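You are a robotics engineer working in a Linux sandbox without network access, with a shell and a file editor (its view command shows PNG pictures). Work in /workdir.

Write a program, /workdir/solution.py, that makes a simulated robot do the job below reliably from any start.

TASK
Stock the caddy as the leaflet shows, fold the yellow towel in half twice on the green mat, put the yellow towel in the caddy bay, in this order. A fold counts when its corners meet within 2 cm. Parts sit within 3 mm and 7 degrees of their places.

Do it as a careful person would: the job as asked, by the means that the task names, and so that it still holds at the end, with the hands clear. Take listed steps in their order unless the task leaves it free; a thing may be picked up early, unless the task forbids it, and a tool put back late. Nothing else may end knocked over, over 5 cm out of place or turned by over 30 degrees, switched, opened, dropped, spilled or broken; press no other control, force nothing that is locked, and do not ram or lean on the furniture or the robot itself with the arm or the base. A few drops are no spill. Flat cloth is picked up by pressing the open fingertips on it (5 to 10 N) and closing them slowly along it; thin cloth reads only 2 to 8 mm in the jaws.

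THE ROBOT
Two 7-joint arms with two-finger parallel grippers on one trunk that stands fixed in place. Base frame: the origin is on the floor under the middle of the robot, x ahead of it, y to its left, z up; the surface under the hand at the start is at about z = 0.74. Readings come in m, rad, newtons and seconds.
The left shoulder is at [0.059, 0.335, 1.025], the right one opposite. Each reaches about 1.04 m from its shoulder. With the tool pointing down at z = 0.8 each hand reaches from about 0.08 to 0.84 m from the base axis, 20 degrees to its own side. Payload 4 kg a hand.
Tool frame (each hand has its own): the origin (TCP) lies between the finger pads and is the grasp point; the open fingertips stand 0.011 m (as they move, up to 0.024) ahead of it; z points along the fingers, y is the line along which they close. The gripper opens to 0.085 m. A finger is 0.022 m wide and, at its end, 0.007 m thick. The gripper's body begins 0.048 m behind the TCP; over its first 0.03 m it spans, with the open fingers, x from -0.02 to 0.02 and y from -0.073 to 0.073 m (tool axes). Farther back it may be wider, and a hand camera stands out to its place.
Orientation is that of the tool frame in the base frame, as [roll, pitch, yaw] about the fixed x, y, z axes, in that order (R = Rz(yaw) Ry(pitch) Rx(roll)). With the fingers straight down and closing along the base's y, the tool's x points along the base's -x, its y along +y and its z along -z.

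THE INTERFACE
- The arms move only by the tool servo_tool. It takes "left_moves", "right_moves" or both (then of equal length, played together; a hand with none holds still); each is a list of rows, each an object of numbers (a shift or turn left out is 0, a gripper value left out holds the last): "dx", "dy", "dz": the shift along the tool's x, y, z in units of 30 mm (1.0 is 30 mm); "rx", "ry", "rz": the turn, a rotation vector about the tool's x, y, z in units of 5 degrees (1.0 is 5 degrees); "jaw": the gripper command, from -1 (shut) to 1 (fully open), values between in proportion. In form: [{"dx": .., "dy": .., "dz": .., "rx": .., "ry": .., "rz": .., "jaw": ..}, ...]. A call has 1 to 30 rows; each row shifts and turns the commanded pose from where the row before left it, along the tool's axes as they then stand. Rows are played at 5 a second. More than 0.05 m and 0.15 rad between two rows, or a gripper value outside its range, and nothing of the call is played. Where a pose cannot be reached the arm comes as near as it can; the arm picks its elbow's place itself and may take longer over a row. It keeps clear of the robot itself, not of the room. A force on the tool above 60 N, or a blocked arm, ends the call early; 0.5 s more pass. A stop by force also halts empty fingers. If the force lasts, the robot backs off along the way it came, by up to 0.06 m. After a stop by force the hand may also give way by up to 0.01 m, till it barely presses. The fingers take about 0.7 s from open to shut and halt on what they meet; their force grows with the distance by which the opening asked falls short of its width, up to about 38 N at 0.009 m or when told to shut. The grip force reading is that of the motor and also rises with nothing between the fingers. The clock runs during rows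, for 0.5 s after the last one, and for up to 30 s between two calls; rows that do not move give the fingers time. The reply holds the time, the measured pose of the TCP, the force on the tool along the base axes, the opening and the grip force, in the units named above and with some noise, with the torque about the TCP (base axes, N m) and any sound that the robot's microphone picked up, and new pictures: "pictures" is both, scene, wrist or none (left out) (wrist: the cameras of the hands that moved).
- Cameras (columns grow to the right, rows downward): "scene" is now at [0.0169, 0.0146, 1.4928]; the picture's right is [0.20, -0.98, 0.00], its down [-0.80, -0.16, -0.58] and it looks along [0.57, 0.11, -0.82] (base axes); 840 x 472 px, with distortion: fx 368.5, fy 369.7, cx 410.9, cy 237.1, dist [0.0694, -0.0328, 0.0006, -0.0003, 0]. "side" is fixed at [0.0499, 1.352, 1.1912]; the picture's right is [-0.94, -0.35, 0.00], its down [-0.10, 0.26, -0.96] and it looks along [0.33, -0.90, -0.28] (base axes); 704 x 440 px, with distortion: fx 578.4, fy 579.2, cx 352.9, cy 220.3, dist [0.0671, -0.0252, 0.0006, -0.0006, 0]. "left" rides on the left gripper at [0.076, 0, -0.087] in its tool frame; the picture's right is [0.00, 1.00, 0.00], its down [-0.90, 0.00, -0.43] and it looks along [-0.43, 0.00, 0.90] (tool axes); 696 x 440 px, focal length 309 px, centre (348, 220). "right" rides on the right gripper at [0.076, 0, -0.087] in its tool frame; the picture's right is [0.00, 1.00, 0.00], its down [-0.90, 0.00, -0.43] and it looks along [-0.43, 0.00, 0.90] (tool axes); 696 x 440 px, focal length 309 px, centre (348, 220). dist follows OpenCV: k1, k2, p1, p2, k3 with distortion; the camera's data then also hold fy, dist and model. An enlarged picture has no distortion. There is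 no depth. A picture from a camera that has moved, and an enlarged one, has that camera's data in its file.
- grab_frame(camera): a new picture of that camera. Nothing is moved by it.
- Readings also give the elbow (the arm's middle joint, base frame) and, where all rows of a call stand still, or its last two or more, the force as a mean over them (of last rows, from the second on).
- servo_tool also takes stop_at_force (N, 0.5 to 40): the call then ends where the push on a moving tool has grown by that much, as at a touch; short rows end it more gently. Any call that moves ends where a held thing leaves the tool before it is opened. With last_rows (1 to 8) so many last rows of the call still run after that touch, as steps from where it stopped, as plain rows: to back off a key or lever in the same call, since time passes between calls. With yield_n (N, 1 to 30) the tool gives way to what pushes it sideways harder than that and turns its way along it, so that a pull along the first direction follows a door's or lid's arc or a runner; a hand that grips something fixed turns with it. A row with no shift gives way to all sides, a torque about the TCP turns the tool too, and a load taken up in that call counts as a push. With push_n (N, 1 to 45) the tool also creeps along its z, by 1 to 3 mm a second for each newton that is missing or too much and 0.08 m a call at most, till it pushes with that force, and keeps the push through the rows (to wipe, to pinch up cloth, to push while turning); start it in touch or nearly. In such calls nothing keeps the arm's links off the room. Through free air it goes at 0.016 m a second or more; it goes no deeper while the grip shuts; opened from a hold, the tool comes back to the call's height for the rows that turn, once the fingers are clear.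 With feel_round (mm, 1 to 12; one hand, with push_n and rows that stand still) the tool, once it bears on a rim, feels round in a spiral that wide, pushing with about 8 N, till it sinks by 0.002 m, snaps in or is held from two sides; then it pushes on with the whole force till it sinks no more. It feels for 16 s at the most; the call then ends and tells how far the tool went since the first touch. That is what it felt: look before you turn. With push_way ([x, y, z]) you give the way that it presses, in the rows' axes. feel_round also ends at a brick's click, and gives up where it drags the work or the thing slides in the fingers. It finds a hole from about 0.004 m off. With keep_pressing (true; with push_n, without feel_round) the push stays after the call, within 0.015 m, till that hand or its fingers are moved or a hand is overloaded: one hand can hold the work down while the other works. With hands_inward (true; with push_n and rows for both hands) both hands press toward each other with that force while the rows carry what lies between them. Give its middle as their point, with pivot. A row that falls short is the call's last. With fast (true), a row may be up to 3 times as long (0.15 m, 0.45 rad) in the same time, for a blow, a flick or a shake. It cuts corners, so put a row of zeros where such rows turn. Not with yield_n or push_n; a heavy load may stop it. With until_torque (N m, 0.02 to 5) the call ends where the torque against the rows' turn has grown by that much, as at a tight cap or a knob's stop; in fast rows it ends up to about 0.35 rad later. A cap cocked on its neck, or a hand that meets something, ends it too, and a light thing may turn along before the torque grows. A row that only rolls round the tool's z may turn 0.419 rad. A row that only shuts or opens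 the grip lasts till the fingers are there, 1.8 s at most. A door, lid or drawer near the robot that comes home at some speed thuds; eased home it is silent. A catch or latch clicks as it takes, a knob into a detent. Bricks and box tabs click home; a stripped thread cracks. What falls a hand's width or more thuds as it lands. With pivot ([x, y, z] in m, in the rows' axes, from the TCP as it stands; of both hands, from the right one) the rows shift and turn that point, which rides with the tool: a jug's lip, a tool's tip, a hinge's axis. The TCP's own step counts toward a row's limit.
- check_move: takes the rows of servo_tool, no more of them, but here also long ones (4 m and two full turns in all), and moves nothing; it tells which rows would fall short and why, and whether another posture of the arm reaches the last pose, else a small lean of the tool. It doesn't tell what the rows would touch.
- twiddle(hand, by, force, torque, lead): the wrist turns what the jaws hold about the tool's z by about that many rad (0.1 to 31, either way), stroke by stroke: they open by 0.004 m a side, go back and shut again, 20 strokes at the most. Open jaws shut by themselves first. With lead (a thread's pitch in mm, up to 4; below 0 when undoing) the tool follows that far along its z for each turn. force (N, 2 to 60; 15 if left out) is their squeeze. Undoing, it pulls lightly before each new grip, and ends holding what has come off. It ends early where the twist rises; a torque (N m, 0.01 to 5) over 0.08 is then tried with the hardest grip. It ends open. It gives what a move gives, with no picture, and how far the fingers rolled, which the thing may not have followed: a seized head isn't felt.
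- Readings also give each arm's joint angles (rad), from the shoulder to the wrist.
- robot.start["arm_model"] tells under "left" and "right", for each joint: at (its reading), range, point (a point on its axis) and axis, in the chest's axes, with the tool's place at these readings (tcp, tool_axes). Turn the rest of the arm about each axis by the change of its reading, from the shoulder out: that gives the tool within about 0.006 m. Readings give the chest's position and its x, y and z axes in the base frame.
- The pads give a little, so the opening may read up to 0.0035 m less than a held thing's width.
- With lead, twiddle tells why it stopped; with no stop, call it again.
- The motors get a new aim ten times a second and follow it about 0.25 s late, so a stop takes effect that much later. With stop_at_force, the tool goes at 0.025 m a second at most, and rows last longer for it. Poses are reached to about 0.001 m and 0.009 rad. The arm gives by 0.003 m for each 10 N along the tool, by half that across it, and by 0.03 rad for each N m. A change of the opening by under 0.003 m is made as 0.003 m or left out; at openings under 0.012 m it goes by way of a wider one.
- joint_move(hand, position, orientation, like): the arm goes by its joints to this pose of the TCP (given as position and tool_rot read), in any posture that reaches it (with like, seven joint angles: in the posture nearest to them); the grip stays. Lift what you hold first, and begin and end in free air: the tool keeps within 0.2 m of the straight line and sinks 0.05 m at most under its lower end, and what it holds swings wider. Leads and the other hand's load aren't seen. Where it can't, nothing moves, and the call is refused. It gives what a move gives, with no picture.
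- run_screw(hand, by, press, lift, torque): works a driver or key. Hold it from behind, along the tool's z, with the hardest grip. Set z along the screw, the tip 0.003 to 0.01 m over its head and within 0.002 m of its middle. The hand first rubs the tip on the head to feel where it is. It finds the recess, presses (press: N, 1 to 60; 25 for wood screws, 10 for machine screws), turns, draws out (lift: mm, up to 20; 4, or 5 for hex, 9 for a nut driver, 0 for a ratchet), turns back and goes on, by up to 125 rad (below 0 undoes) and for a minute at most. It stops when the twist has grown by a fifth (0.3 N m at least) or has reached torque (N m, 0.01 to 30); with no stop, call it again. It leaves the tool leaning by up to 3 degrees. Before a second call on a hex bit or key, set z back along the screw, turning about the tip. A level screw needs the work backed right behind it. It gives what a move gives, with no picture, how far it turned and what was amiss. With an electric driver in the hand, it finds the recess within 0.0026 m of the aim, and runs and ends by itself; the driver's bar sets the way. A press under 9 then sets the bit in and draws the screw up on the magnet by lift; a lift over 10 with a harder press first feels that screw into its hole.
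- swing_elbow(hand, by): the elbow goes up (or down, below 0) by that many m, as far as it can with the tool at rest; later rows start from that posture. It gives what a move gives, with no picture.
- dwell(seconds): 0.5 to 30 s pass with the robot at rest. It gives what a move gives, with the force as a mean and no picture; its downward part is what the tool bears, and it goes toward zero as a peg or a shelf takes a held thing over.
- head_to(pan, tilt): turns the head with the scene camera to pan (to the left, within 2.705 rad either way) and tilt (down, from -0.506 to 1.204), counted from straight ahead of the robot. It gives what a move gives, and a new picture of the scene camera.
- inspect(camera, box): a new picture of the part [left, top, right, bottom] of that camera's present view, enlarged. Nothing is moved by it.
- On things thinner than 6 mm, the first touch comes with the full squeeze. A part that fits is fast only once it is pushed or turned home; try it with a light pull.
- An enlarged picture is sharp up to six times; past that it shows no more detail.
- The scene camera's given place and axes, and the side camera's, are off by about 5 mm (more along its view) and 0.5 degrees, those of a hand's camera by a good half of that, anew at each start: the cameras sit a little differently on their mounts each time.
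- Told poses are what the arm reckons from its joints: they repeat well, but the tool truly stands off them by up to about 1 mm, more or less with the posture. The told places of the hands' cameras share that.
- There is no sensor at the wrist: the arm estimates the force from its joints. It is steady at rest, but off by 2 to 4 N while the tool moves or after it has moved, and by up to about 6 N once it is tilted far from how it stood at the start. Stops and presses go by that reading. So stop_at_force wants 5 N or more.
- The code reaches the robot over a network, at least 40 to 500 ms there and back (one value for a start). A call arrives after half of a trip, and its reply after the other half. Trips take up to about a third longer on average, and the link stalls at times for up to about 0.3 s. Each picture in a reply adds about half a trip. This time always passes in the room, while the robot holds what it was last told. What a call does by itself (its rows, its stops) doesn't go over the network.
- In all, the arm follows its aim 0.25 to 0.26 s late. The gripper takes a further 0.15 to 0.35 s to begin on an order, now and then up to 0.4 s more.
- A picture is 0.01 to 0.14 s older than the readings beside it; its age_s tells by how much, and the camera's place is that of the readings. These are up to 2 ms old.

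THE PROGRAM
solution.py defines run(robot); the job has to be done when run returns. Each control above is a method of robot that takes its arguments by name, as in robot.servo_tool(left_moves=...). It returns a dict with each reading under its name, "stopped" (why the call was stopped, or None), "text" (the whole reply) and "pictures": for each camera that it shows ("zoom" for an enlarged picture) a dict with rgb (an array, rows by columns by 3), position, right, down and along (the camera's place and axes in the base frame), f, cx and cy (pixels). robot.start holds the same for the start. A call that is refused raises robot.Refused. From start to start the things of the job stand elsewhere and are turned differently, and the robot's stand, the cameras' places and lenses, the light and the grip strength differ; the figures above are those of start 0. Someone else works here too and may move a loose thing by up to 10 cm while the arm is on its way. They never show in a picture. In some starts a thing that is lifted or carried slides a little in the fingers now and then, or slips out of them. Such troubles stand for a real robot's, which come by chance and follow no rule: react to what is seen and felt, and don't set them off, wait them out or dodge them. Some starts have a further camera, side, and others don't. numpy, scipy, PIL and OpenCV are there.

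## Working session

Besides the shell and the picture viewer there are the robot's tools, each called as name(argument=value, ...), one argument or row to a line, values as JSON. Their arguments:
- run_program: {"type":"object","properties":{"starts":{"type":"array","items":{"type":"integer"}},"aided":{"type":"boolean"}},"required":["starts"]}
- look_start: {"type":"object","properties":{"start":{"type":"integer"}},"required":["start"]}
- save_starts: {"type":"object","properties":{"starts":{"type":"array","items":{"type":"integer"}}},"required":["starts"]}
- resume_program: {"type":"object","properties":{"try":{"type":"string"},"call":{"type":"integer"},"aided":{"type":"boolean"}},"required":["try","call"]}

Start 0 reads:
clock: 0.0
left_position: [0.5078, 0.1934, 1.0054]
left_tool_rot: [3.142, 0.0, -3.141]
left_force: [0.0, 0.0, 0.0]
left_wrist_torque: [0.0, 0.0, 0.0]
left_gripper_width: 0.0853
left_grasp_force: 0.1
left_joint angles: [-0.099, 0.485, -0.62, 1.45, 0.286, 1.295, 2.599]
left_elbow: [0.252, 0.3561, 1.3992]
right_position: [0.5145, -0.1753, 0.9923]
right_tool_rot: [3.142, 0.0, 3.14]
right_force: [0.0, 0.0, 0.0]
right_wrist_torque: [0.0, 0.0, 0.0]
right_gripper_width: 0.0853
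right_grasp_force: 0.2
right_joint angles: [-0.141, 0.567, -0.78, 1.433, 0.403, 1.306, 2.475]
right_elbow: [0.279, -0.368, 1.3821]
chest position: [-0.0001, 0.0001, 1.0247]
chest axes: [[1.0, 0.0, 0.0], [0.0, 1.0, 0.0], [0.0, 0.0, 1.0]]
head pan, tilt: [0.197, 0.956]
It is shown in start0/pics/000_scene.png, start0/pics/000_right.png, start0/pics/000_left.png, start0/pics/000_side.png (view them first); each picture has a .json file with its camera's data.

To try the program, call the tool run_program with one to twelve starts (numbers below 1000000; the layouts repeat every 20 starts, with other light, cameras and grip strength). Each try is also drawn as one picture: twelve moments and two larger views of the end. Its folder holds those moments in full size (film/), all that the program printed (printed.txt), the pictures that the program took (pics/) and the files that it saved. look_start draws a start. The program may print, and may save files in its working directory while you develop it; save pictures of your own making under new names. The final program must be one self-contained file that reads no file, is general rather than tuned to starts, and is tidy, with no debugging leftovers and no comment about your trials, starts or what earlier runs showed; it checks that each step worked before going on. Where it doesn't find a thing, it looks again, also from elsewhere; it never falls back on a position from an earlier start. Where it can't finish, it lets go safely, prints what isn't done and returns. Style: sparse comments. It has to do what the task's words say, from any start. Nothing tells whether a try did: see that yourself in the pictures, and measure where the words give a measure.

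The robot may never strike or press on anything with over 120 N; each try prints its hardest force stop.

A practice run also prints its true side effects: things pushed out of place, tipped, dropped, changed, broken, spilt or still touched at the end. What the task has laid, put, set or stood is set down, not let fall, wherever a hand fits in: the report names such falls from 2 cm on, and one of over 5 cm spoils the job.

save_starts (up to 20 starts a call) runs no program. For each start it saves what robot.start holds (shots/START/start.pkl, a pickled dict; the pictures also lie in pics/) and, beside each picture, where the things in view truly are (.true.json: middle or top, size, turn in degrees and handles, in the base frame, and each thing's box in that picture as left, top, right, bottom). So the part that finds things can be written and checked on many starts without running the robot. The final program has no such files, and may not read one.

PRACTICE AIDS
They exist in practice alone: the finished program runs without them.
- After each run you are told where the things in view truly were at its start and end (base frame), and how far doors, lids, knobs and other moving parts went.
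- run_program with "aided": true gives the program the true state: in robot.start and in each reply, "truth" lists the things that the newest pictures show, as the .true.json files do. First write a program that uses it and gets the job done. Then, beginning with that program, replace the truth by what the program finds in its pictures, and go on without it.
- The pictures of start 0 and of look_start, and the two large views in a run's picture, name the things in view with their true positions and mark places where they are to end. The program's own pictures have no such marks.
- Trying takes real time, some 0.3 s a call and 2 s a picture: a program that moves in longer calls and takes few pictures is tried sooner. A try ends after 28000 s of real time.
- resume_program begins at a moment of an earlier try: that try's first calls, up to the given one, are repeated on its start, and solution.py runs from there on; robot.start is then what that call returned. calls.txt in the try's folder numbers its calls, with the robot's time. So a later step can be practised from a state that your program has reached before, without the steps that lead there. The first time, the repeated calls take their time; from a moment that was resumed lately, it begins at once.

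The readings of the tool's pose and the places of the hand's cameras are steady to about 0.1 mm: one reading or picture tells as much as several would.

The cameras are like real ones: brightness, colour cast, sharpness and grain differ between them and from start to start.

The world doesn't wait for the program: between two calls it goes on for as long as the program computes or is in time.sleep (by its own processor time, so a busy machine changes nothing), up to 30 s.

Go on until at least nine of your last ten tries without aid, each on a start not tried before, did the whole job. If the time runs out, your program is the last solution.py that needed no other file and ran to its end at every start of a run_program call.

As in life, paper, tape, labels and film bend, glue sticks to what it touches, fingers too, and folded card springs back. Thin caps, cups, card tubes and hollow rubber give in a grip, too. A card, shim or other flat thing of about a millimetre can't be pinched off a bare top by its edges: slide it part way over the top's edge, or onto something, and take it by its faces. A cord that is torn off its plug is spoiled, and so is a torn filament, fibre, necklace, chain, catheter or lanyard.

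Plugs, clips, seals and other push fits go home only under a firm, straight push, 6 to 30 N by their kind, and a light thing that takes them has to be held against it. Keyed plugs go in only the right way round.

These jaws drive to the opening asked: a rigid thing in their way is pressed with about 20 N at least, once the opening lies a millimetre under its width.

```bash
cd /workdir; ls -laR . | head -50; cat start0/pics/*.json; nproc; free -g; python3 -c "import cv2, scipy, numpy, sys; print(cv2.__version__, scipy.__version__, numpy.__version__, sys.version)"; pip list 2>/dev/null
```

```text
.:
total 16
drwxr-xr-x  4 agent agent 4096 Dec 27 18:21 .
drwxr-xr-x 22 root  root  4096 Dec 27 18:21 ..
drwxr-xr-x  2 agent agent 4096 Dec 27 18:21 pics
drwxr-xr-x  3 agent agent 4096 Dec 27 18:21 start0

./pics:
total 8
drwxr-xr-x 2 agent agent 4096 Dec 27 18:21 .
drwxr-xr-x 4 agent agent 4096 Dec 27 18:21 ..

./start0:
total 12
drwxr-xr-x 3 agent agent 4096 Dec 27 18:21 .
drwxr-xr-x 4 agent agent 4096 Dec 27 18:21 ..
drwxr-xr-x 2 agent agent 4096 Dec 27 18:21 pics

./start0/pics:
total 1896
drwxr-xr-x 2 agent agent   4096 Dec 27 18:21 .
drwxr-xr-x 3 agent agent   4096 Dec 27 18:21 ..
-rw-r--r-- 1 agent agent    195 Jan  1  1970 000_left.json
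-rw-r--r-- 1 agent agent 372506 Jan  1  1970 000_left.png
-rw-r--r-- 1 agent agent    196 Jan  1  1970 000_right.json
-rw-r--r-- 1 agent agent 477178 Jan  1  1970 000_right.png
-rw-r--r-- 1 agent agent    276 Jan  1  1970 000_scene.json
-rw-r--r-- 1 agent agent 559126 Jan  1  1970 000_scene.png
-rw-r--r-- 1 agent agent    275 Jan  1  1970 000_side.json
-rw-r--r-- 1 agent agent 501596 Jan  1  1970 000_side.png
{"position": [0.4314, 0.1932, 1.091], "right": [-0.0004, 1.0, -0.0014], "down": [0.9026, 0.001, 0.4307], "along": [0.4307, -0.0011, -0.9026], "f": 309.0, "cx": 348.0, "cy": 220.0, "age_s": 0.046}{"position": [0.4377, -0.175, 1.0787], "right": [0.0013, 1.0, -0.0004], "down": [0.9032, -0.001, 0.4291], "along": [0.4291, -0.0009, -0.9032], "f": 309.0, "cx": 348.0, "cy": 220.0, "age_s": 0.037}{"position": [0.0169, 0.0146, 1.4928], "right": [0.1967, -0.9805, 0.0], "down": [-0.8008, -0.1607, -0.577], "along": [0.5657, 0.1135, -0.8167], "f": 368.5, "cx": 410.9, "cy": 237.1, "fy": 369.7, "dist": [0.0694, -0.0328, 0.0006, -0.0003, 0], "model": "radial", "age_s": 0.048}{"position": [0.0499, 1.352, 1.1912], "right": [-0.938, -0.3466, 0.0], "down": [-0.0958, 0.2594, -0.961], "along": [0.3331, -0.9014, -0.2765], "f": 578.4, "cx": 352.9, "cy": 220.3, "fy": 579.2, "dist": [0.0671, -0.0252, 0.0006, -0.0006, 0], "model": "radial", "age_s": 0.049}2
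               total        used        free      shared  buff/cache   available
Mem:               3           0           3           0           0           3
Swap:              0           0           0
4.12.0 1.16.1 2.3.5 3.13.15 (main, Aug  5 2026, 12:25:43) [GCC 15.3.0]
```

View /workdir/start0/pics/000_scene.png

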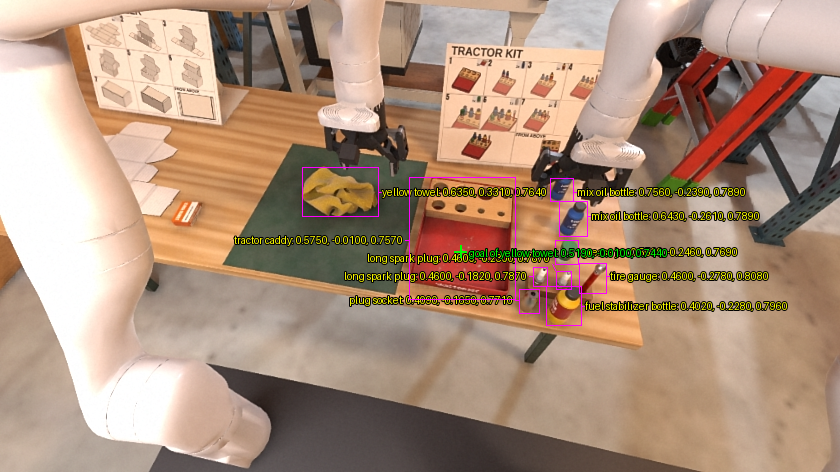

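View /workdir/start0/pics/000_right.png

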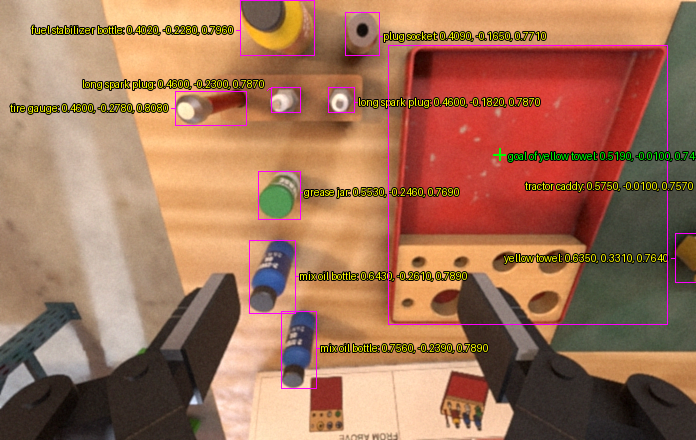

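View /workdir/start0/pics/000_left.png

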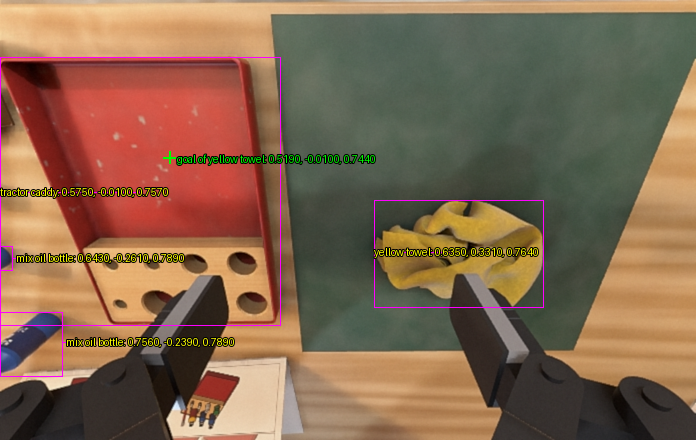

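View /workdir/start0/pics/000_side.png

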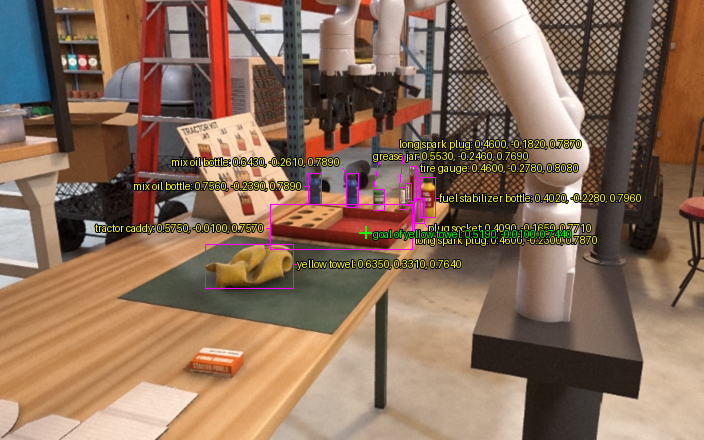

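save_starts(
  starts=[0,1,2,3,4,5,6,7,8,9,10,11,12,13,14,15,16,17,18,19],
)

```text
shots/0: start.pkl, pics/000_scene.true.json, pics/000_right.true.json, pics/000_left.true.json, pics/000_side.true.json
shots/1: start.pkl, pics/000_scene.true.json, pics/000_right.true.json, pics/000_left.true.json, pics/000_side.true.json
shots/2: start.pkl, pics/000_scene.true.json, pics/000_right.true.json, pics/000_left.true.json, pics/000_side.true.json
shots/3: start.pkl, pics/000_scene.true.json, pics/000_right.true.json, pics/000_left.true.json, pics/000_side.true.json
shots/4: start.pkl, pics/000_scene.true.json, pics/000_right.true.json, pics/000_left.true.json, pics/000_side.true.json
shots/5: start.pkl, pics/000_scene.true.json, pics/000_right.true.json, pics/000_left.true.json, pics/000_side.true.json
shots/6: start.pkl, pics/000_scene.true.json, pics/000_right.true.json, pics/000_left.true.json, pics/000_side.true.json
shots/7: start.pkl, pics/000_scene.true.json, pics/000_right.true.json, pics/000_left.true.json, pics/000_side.true.json
shots/8: start.pkl, pics/000_scene.true.json, pics/000_right.true.json, pics/000_left.true.json, pics/000_side.true.json
shots/9: start.pkl, pics/000_scene.true.json, pics/000_right.true.json, pics/000_left.true.json, pics/000_side.true.json
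shots/10: start.pkl, pics/000_scene.true.json, pics/000_right.true.json, pics/000_left.true.json, pics/000_side.true.json
shots/11: start.pkl, pics/000_scene.true.json, pics/000_right.true.json, pics/000_left.true.json, pics/000_side.true.json
shots/12: start.pkl, pics/000_scene.true.json, pics/000_right.true.json, pics/000_left.true.json, pics/000_side.true.json
shots/13: start.pkl, pics/000_scene.true.json, pics/000_right.true.json, pics/000_left.true.json, pics/000_side.true.json
shots/14: start.pkl, pics/000_scene.true.json, pics/000_right.true.json, pics/000_left.true.json, pics/000_side.true.json
shots/15: start.pkl, pics/000_scene.true.json, pics/000_right.true.json, pics/000_left.true.json, pics/000_side.true.json
shots/16: start.pkl, pics/000_scene.true.json, pics/000_right.true.json, pics/000_left.true.json, pics/000_side.true.json
shots/17: start.pkl, pics/000_scene.true.json, pics/000_right.true.json, pics/000_left.true.json, pics/000_side.true.json
shots/18: start.pkl, pics/000_scene.true.json, pics/000_right.true.json, pics/000_left.true.json, pics/000_side.true.json
shots/19: start.pkl, pics/000_scene.true.json, pics/000_right.true.json, pics/000_left.true.json, pics/000_side.true.json
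```

```bash
cd /workdir; ls shots/0 shots/0/pics; cat shots/0/pics/000_scene.true.json; echo; python3 -c "
import pickle
d=pickle.load(open('shots/0/start.pkl','rb'))
for k,v in d.items():
    if k=='pictures':
        for c,p in v.items(): print(c,{a:(b if a!='rgb' else b.shape) for a,b in p.items()})
    else: print(k,repr(v))
"
```

```text
shots/0:
pics
start.pkl

shots/0/pics:
000_left.json
000_left.png
000_left.true.json
000_right.json
000_right.png
000_right.true.json
000_scene.json
000_scene.png
000_scene.true.json
000_side.json
000_side.png
000_side.true.json
{"time_s": 0.0, "things": [{"name": "mix oil bottle", "centre": [0.643, -0.261, 0.789], "size": [0.036, 0.036, 0.098], "yaw": -168.0, "tilt": 0, "foot_top_z": [0.74, 0.838], "box": [559, 201, 587, 236]}, {"name": "mix oil bottle", "centre": [0.756, -0.239, 0.789], "size": [0.036, 0.036, 0.098], "yaw": 22.0, "tilt": 0, "foot_top_z": [0.74, 0.838], "box": [550, 178, 573, 201]}, {"name": "fuel stabilizer bottle", "centre": [0.402, -0.228, 0.796], "size": [0.042, 0.042, 0.112], "yaw": 96.0, "tilt": 0, "foot_top_z": [0.74, 0.852], "box": [546, 286, 581, 325]}, {"name": "grease jar", "centre": [0.553, -0.246, 0.769], "size": [0.034, 0.034, 0.058], "yaw": -61.0, "tilt": 0, "foot_top_z": [0.74, 0.798], "box": [555, 240, 578, 264]}, {"name": "plug socket", "centre": [0.409, -0.165, 0.771], "size": [0.027, 0.027, 0.063], "yaw": -177.0, "tilt": 0, "foot_top_z": [0.74, 0.803], "box": [519, 289, 539, 313]}, {"name": "long spark plug", "centre": [0.46, -0.182, 0.787], "size": [0.023, 0.02, 0.086], "yaw": 0.0, "tilt": 0, "foot_top_z": [0.744, 0.83], "box": [533, 267, 547, 286]}, {"name": "long spark plug", "centre": [0.46, -0.23, 0.787], "size": [0.023, 0.02, 0.086], "yaw": 0.0, "tilt": 0, "foot_top_z": [0.744, 0.83], "box":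 [556, 271, 571, 289]}, {"name": "tire gauge", "centre": [0.46, -0.278, 0.808], "size": [0.018, 0.018, 0.127], "yaw": 0.0, "tilt": 0, "foot_top_z": [0.744, 0.871], "box": [579, 263, 606, 293]}, {"name": "yellow towel", "centre": [0.635, 0.331, 0.764], "corners": [[0.602, 0.24, 0.759], [0.67, 0.251, 0.765], [0.716, 0.407, 0.769], [0.606, 0.43, 0.758]], "top_z": 0.795, "own_corners": [[0.618, 0.339, 0.743], [0.616, 0.234, 0.75], [0.602, 0.24, 0.759], [0.692, 0.39, 0.743]], "lies_open": 0.24, "box": [302, 167, 378, 216]}, {"name": "green mat", "top": [0.6, 0.335, 0.742], "size": [0.42, 0.44], "yaw": -90.0}, {"name": "caddy bay", "top": [0.519, -0.01, 0.744], "size": [0.214, 0.196], "yaw": -90.0}, {"name": "tractor caddy", "centre": [0.575, -0.01, 0.757], "size": [0.222, 0.316, 0.034], "yaw": -90.0, "tilt": 0, "foot_top_z": [0.74, 0.774], "box": [409, 177, 515, 299]}]}
stopped None
text 'clock: 0.0\nleft_position: [0.5078, 0.1934, 1.0054]\nleft_tool_rot: [3.142, 0.0, -3.141]\nleft_force: [0.0, 0.0, 0.0]\nleft_wrist_torque: [0.0, 0.0, 0.0]\nleft_gripper_width: 0.0853\nleft_grasp_force: 0.1\nleft_joint angles: [-0.099, 0.485, -0.62, 1.45, 0.286, 1.295, 2.599]\nleft_elbow: [0.252, 0.3561, 1.3992]\nright_position: [0.5145, -0.1753, 0.9923]\nright_tool_rot: [3.142, 0.0, 3.14]\nright_force: [0.0, 0.0, 0.0]\nright_wrist_torque: [0.0, 0.0, 0.0]\nright_gripper_width: 0.0853\nright_grasp_force: 0.2\nright_joint angles: [-0.141, 0.567, -0.78, 1.433, 0.403, 1.306, 2.475]\nright_elbow: [0.279, -0.368, 1.3821]\nchest position: [-0.0001, 0.0001, 1.0247]\nchest axes: [[1.0, 0.0, 0.0], [0.0, 1.0, 0.0], [0.0, 0.0, 1.0]]\nhead pan, tilt: [0.197, 0.956]'
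clock 0.0
left_position [0.5078, 0.1934, 1.0054]
left_tool_rot [3.142, 0.0, -3.141]
left_force [0.0, 0.0, 0.0]
left_wrist_torque [0.0, 0.0, 0.0]
left_gripper_width 0.0853
left_grasp_force 0.1
left_joint angles [-0.099, 0.485, -0.62, 1.45, 0.286, 1.295, 2.599]
left_elbow [0.252, 0.3561, 1.3992]
right_position [0.5145, -0.1753, 0.9923]
right_tool_rot [3.142, 0.0, 3.14]
right_force [0.0, 0.0, 0.0]
right_wrist_torque [0.0, 0.0, 0.0]
right_gripper_width 0.0853
right_grasp_force 0.2
right_joint angles [-0.141, 0.567, -0.78, 1.433, 0.403, 1.306, 2.475]
right_elbow [0.279, -0.368, 1.3821]
chest position [-0.0001, 0.0001, 1.0247]
chest axes [[1.0, 0.0, 0.0], [0.0, 1.0, 0.0], [0.0, 0.0, 1.0]]
head pan, tilt [0.197, 0.956]
scene {'position': array([0.0169, 0.0146, 1.4928]), 'right': array([ 0.1967, -0.9805,  0.    ]), 'down': array([-0.8008, -0.1607, -0.577 ]), 'along': array([ 0.5657,  0.1135, -0.8167]), 'f': 368.5, 'cx': 410.9, 'cy': 237.1, 'fy': 369.7, 'dist': array([ 0.0694, -0.0328,  0.0006, -0.0003,  0.    ]), 'model': 'radial', 'age_s': 0.048, 'rgb': (472, 840, 3)}
right {'position': array([ 0.4377, -0.175 ,  1.0787]), 'right': array([ 1.3e-03,  1.0e+00, -4.0e-04]), 'down': array([ 0.9032, -0.001 ,  0.4291]), 'along': array([ 4.291e-01, -9.000e-04, -9.032e-01]), 'f': 309.0, 'cx': 348.0, 'cy': 220.0, 'age_s': 0.037, 'rgb': (440, 696, 3)}
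left {'position': array([0.4314, 0.1932, 1.091 ]), 'right': array([-4.0e-04,  1.0e+00, -1.4e-03]), 'down': array([0.9026, 0.001 , 0.4307]), 'along': array([ 0.4307, -0.0011, -0.9026]), 'f': 309.0, 'cx': 348.0, 'cy': 220.0, 'age_s': 0.046, 'rgb': (440, 696, 3)}
side {'position': array([0.0499, 1.352 , 1.1912]), 'right': array([-0.938 , -0.3466,  0.    ]), 'down': array([-0.0958,  0.2594, -0.961 ]), 'along': array([ 0.3331, -0.9014, -0.2765]), 'f': 578.4, 'cx': 352.9, 'cy': 220.3, 'fy': 579.2, 'dist': array([ 0.0671, -0.0252,  0.0006, -0.0006,  0.    ]), 'model': 'radial', 'age_s': 0.049, 'rgb': (440, 704, 3)}
arm_model {'left': {'at': [-0.09931, 0.48573, -0.61942, 1.45089, 0.28554, 1.29469, 2.5988], 'range': [[-3.05433, 3.05433], [-2.19911, 2.19911], [-3.05433, 3.05433], [0.03491, 2.53073], [-3.05433, 3.05433], [-2.04204, 2.04204], [-3.05433, 3.05433]], 'point': [[0.06, 0.33, -0.1284], [0.0595, 0.3353, 0.0], [0.1566, 0.3514, 0.186], [0.2516, 0.3557, 0.3738], [0.4206, 0.2466, 0.3189], [0.5078, 0.1937, 0.2901], [0.5078, 0.1935, 0.1227]], 'axis': [[0.0, 0.0, -1.0], [-0.0991, 0.9951, 0.0], [0.4646, 0.0463, 0.8843], [0.4302, 0.8611, -0.2711], [0.824, -0.4972, -0.2717], [0.5166, 0.8562, -0.0001], [0.0008, -0.0005, -1.0]], 'slides': [False, False, False, False, False, False, False], 'tcp': [0.5079, 0.1934, -0.0194], 'tool_axes': [[-1.0, 0.0001, -0.0008], [0.0001, 1.0, -0.0005], [0.0008, -0.0005, -1.0]]}, 'right': {'at': [-0.14067, 0.5681, -0.78034, 1.43239, 0.4023, 1.30568, 2.474], 'range': [[-3.05433, 3.05433], [-2.19911, 2.19911], [-3.05433, 3.05433], [0.03491, 2.53073], [-3.05433, 3.05433], [-2.04204, 2.04204], [-3.05433, 3.05433]], 'point': [[0.06, -0.33, -0.1284], [0.0592, -0.3353, 0.0], [0.1704, -0.3575, 0.1773], [0.2794, -0.3684, 0.3571], [0.4344, -0.2391, 0.3048], [0.5147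, -0.1758, 0.277], [0.5144, -0.1756, 0.1096]], 'axis': [[0.0, 0.0, 1.0], [0.1402, 0.9901, 0.0], [-0.5327, 0.0754, -0.843], [-0.4875, 0.7868, 0.3785], [-0.7587, -0.5963, 0.2624], [-0.6178, 0.7863, 0.0007], [0.0007, -0.0003, 1.0]], 'slides': [False, False, False, False, False, False, False], 'tcp': [0.5143, -0.1755, -0.0325], 'tool_axes': [[-1.0, 0.0016, 0.0007], [0.0016, 1.0, 0.0003], [-0.0007, 0.0003, -1.0]]}}
```

```bash
cd /workdir; mkdir -p tmp; python3 -c "
import cv2, numpy as np
for g in range(0,20,4):
    ims=[cv2.imread(f'shots/{i}/pics/000_scene.png') for i in range(g,g+4)]
    for i,im in enumerate(ims): cv2.putText(im,str(g+i),(10,460),0,1,(0,255,0),2)
    ims=[cv2.resize(im,(840,472)) for im in ims]
    cv2.imwrite(f'tmp/m{g}.png',np.vstack([np.hstack(ims[:2]),np.hstack(ims[2:])]))
"
```

```text
(no output)
```

View /workdir/tmp/m0.png

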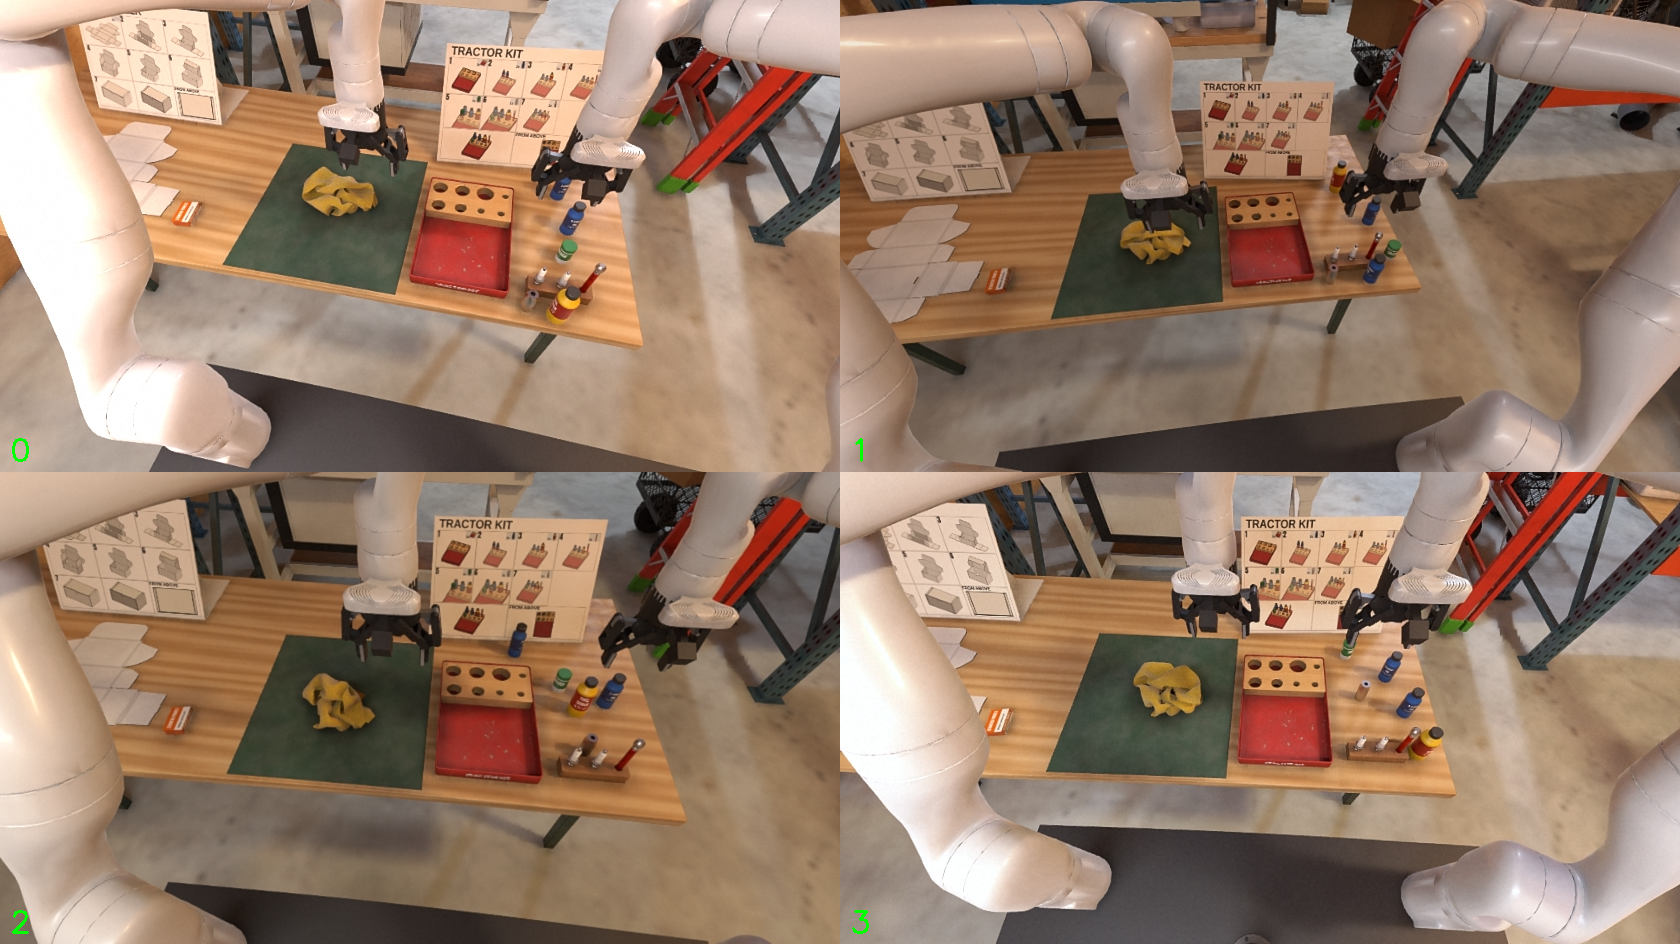

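View /workdir/tmp/m4.png

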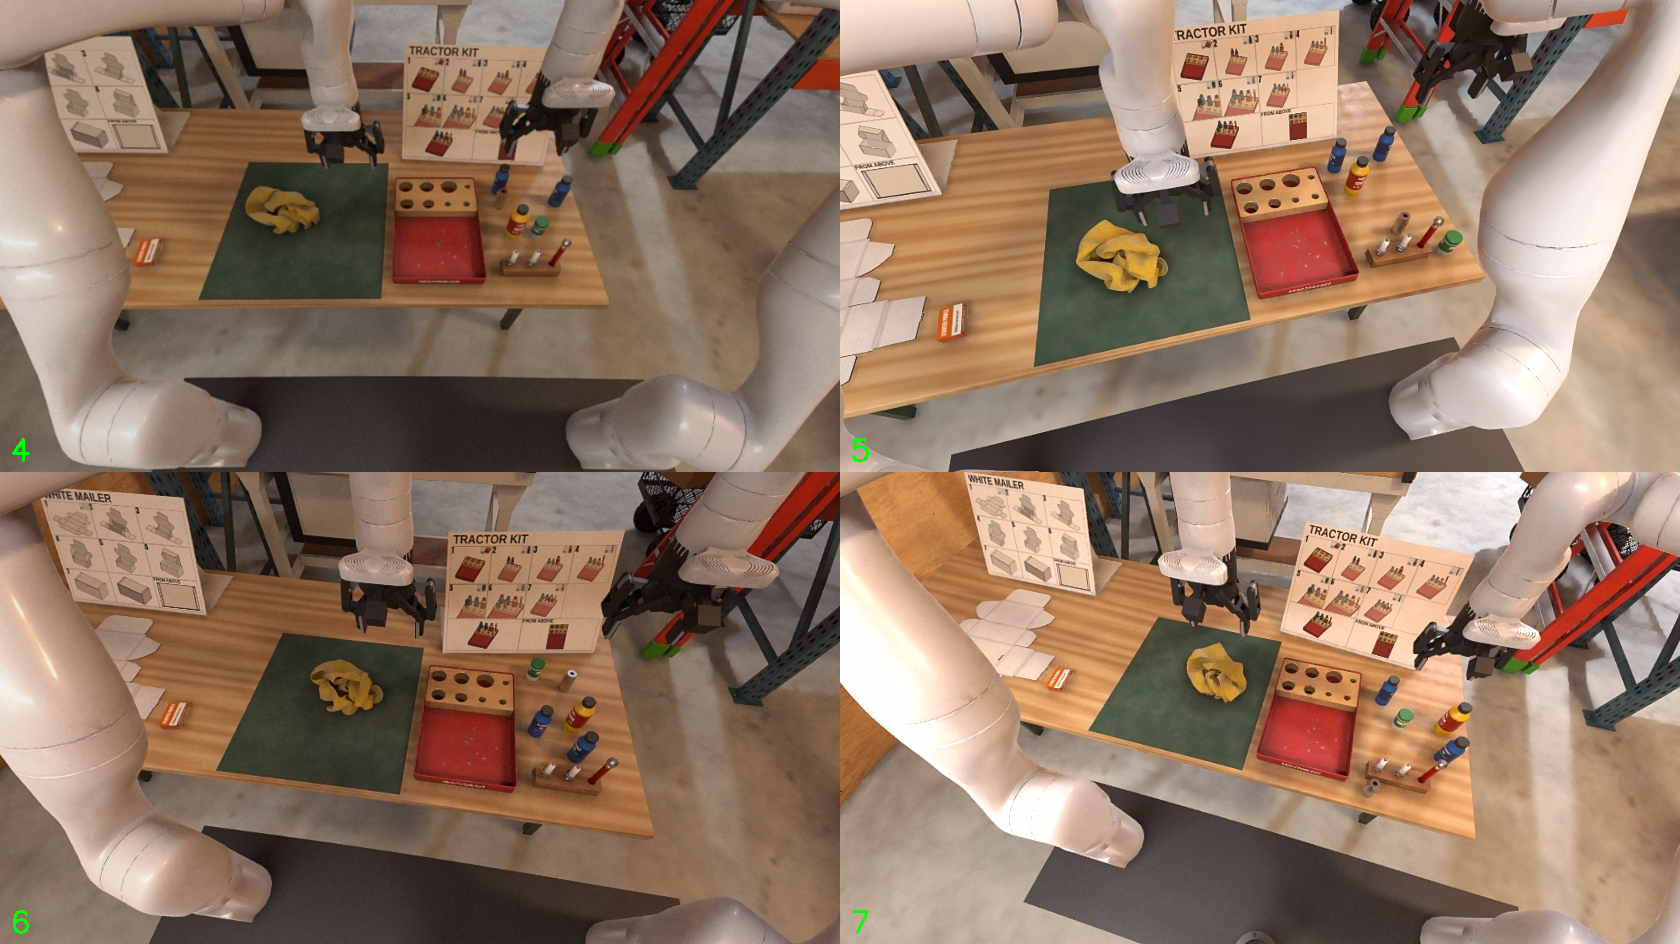

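```bash
cd /workdir; python3 -c "
import json
for s in range(20):
    th={}
    L=[]
    for c in ['scene','left','right','side']:
        try: d=json.load(open(f'shots/{s}/pics/000_{c}.true.json'))
        except: continue
        for t in d['things']:
            k=(t['name'],tuple(t.get('centre',t.get('top'))))
            th[k]=t
    print('==',s)
    for k,t in th.items():
        print('  ',k[0],k[1],t.get('size'),t.get('yaw'),t.get('lies_open',''), t.get('top_z',''))
" > tmp/truth.txt; head -100 tmp/truth.txt
```

```text
== 0
   mix oil bottle (0.643, -0.261, 0.789) [0.036, 0.036, 0.098] -168.0  
   mix oil bottle (0.756, -0.239, 0.789) [0.036, 0.036, 0.098] 22.0  
   fuel stabilizer bottle (0.402, -0.228, 0.796) [0.042, 0.042, 0.112] 96.0  
   grease jar (0.553, -0.246, 0.769) [0.034, 0.034, 0.058] -61.0  
   plug socket (0.409, -0.165, 0.771) [0.027, 0.027, 0.063] -177.0  
   long spark plug (0.46, -0.182, 0.787) [0.023, 0.02, 0.086] 0.0  
   long spark plug (0.46, -0.23, 0.787) [0.023, 0.02, 0.086] 0.0  
   tire gauge (0.46, -0.278, 0.808) [0.018, 0.018, 0.127] 0.0  
   yellow towel (0.635, 0.331, 0.764) None None 0.24 0.795
   green mat (0.6, 0.335, 0.742) [0.42, 0.44] -90.0  
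   caddy bay (0.519, -0.01, 0.744) [0.214, 0.196] -90.0  
   tractor caddy (0.575, -0.01, 0.757) [0.222, 0.316, 0.034] -90.0  
== 1
   mix oil bottle (0.461, -0.372, 0.789) [0.036, 0.036, 0.098] 104.0  
   mix oil bottle (0.66, -0.434, 0.789) [0.036, 0.036, 0.098] -148.0  
   fuel stabilizer bottle (0.813, -0.373, 0.796) [0.042, 0.042, 0.112] 88.0  
   grease jar (0.526, -0.448, 0.769) [0.034, 0.034, 0.058] 173.0  
   plug socket (0.464, -0.263, 0.771) [0.027, 0.027, 0.063] 51.0  
   long spark plug (0.51, -0.282, 0.787) [0.023, 0.02, 0.086] 0.0  
   long spark plug (0.51, -0.33, 0.787) [0.023, 0.02, 0.086] 0.0  
   tire gauge (0.51, -0.378, 0.808) [0.018, 0.018, 0.127] 0.0  
   yellow towel (0.638, 0.208, 0.764) None None 0.24 0.795
   green mat (0.65, 0.235, 0.742) [0.42, 0.44] -90.0  
   caddy bay (0.569, -0.11, 0.744) [0.214, 0.196] -90.0  
   tractor caddy (0.625, -0.11, 0.757) [0.222, 0.316, 0.034] -90.0  
== 2
   mix oil bottle (0.653, -0.395, 0.789) [0.036, 0.036, 0.098] 4.0  
   mix oil bottle (0.807, -0.191, 0.789) [0.036, 0.036, 0.098] 58.0  
   fuel stabilizer bottle (0.624, -0.325, 0.796) [0.042, 0.042, 0.112] 168.0  
   grease jar (0.693, -0.293, 0.769) [0.034, 0.034, 0.058] 135.0  
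   plug socket (0.507, -0.323, 0.771) [0.027, 0.027, 0.063] -20.0  
   long spark plug (0.46, -0.282, 0.787) [0.023, 0.02, 0.086] 0.0  
   long spark plug (0.46, -0.33, 0.787) [0.023, 0.02, 0.086] 0.0  
   tire gauge (0.46, -0.378, 0.808) [0.018, 0.018, 0.127] 0.0  
   yellow towel (0.576, 0.245, 0.768) None None 0.19 0.826
   caddy bay (0.519, -0.11, 0.744) [0.214, 0.196] -90.0  
   tractor caddy (0.575, -0.11, 0.757) [0.222, 0.316, 0.034] -90.0  
== 3
   mix oil bottle (0.481, -0.371, 0.789) [0.036, 0.036, 0.098] 1.0  
   mix oil bottle (0.593, -0.341, 0.789) [0.036, 0.036, 0.098] -35.0  
   fuel stabilizer bottle (0.368, -0.379, 0.796) [0.042, 0.042, 0.112] -148.0  
   grease jar (0.669, -0.241, 0.769) [0.034, 0.034, 0.058] -125.0  
   plug socket (0.524, -0.264, 0.771) [0.027, 0.027, 0.063] 54.0  
   long spark plug (0.36, -0.232, 0.787) [0.023, 0.02, 0.086] 0.0  
   long spark plug (0.36, -0.28, 0.787) [0.023, 0.02, 0.086] 0.0  
   tire gauge (0.36, -0.328, 0.808) [0.018, 0.018, 0.127] 0.0  
   yellow towel (0.514, 0.246, 0.762) None None 0.25 0.791
   green mat (0.5, 0.285, 0.742) [0.42, 0.44] -90.0  
   caddy bay (0.419, -0.06, 0.744) [0.214, 0.196] -90.0  
   tractor caddy (0.475, -0.06, 0.757) [0.222, 0.316, 0.034] -90.0  
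== 4
   mix oil bottle (0.617, -0.389, 0.789) [0.036, 0.036, 0.098] 90.0  
   mix oil bottle (0.659, -0.239, 0.789) [0.036, 0.036, 0.098] -87.0  
   fuel stabilizer bottle (0.513, -0.258, 0.796) [0.042, 0.042, 0.112] -172.0  
   grease jar (0.514, -0.319, 0.769) [0.034, 0.034, 0.058] -75.0  
   plug socket (0.605, -0.235, 0.771) [0.027, 0.027, 0.063] 163.0  
   long spark plug (0.41, -0.232, 0.787) [0.023, 0.02, 0.086] 0.0  
   long spark plug (0.41, -0.28, 0.787) [0.023, 0.02, 0.086] 0.0  
   tire gauge (0.41, -0.328, 0.808) [0.018, 0.018, 0.127] 0.0  
   yellow towel (0.576, 0.344, 0.768) None None 0.2 0.803
   green mat (0.55, 0.285, 0.742) [0.42, 0.44] -90.0  
   caddy bay (0.469, -0.06, 0.744) [0.214, 0.196] -90.0  
   tractor caddy (0.525, -0.06, 0.757) [0.222, 0.316, 0.034] -90.0  
   leaflet (0.866, -0.181, 0.873) [0.42, 0.193, 0.265] -94.0  
== 5
   mix oil bottle (0.64, -0.379, 0.789) [0.036, 0.036, 0.098] -80.0  
   mix oil bottle (0.653, -0.511, 0.789) [0.036, 0.036, 0.098] 44.0  
   fuel stabilizer bottle (0.559, -0.399, 0.796) [0.042, 0.042, 0.112] 6.0  
   grease jar (0.352, -0.54, 0.769) [0.034, 0.034, 0.058] -150.0  
   plug socket (0.421, -0.457, 0.771) [0.027, 0.027, 0.063] 124.0  
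   long spark plug (0.36, -0.382, 0.787) [0.023, 0.02, 0.086] 0.0  
   long spark plug (0.36, -0.43, 0.787) [0.023, 0.02, 0.086] 0.0  
   tire gauge (0.36, -0.478, 0.808) [0.018, 0.018, 0.127] 0.0  
   yellow towel (0.468, 0.172, 0.764) None None 0.26 0.797
   green mat (0.5, 0.135, 0.742) [0.42, 0.44] -90.0  
   caddy bay (0.419, -0.21, 0.744) [0.214, 0.196] -90.0  
   tractor caddy (0.475, -0.21, 0.757) [0.222, 0.316, 0.034] -90.0  
== 6
   mix oil bottle (0.484, -0.225, 0.789) [0.036, 0.036, 0.098] 4.0  
   mix oil bottle (0.43, -0.312, 0.789) [0.036, 0.036, 0.098] -73.0  
   fuel stabilizer bottle (0.51, -0.312, 0.796) [0.042, 0.042, 0.112] -76.0  
   grease jar (0.656, -0.226, 0.769) [0.034, 0.034, 0.058] 61.0  
   plug socket (0.626, -0.304, 0.771) [0.027, 0.027, 0.063] 137.0  
   long spark plug (0.36, -0.232, 0.787) [0.023, 0.02, 0.086] 0.0  
   long spark plug (0.36, -0.28, 0.787) [0.023, 0.02, 0.086] 0.0  
   tire gauge (0.36, -0.328, 0.808) [0.018, 0.018, 0.127] 0.0  
   yellow towel (0.538, 0.258, 0.764) None None 0.24 0.803
   green mat (0.5, 0.285, 0.742) [0.42, 0.44] -90.0  
   caddy bay (0.419, -0.06, 0.744) [0.214, 0.196] -90.0  
   tractor caddy (0.475, -0.06, 0.757) [0.222, 0.316, 0.034] -90.0  
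== 7
   mix oil bottle (0.442, -0.335, 0.789) [0.036, 0.036, 0.098] -63.0  
   mix oil bottle (0.577, -0.186, 0.789) [0.036, 0.036, 0.098] -117.0  
   fuel stabilizer bottle (0.526, -0.339, 0.796) [0.042, 0.042, 0.112] -91.0  
   grease jar (0.51, -0.231, 0.769) [0.034, 0.034, 0.058] -170.0  
   plug socket (0.308, -0.17, 0.771) [0.027, 0.027, 0.063] 0.0  
   long spark plug (0.36, -0.182, 0.787) [0.023, 0.02, 0.086] 0.0  
   long spark plug (0.36, -0.23, 0.787) [0.023, 0.02, 0.086] 0.0  
   tire gauge (0.36, -0.278, 0.808) [0.018, 0.018, 0.127] 0.0  
```

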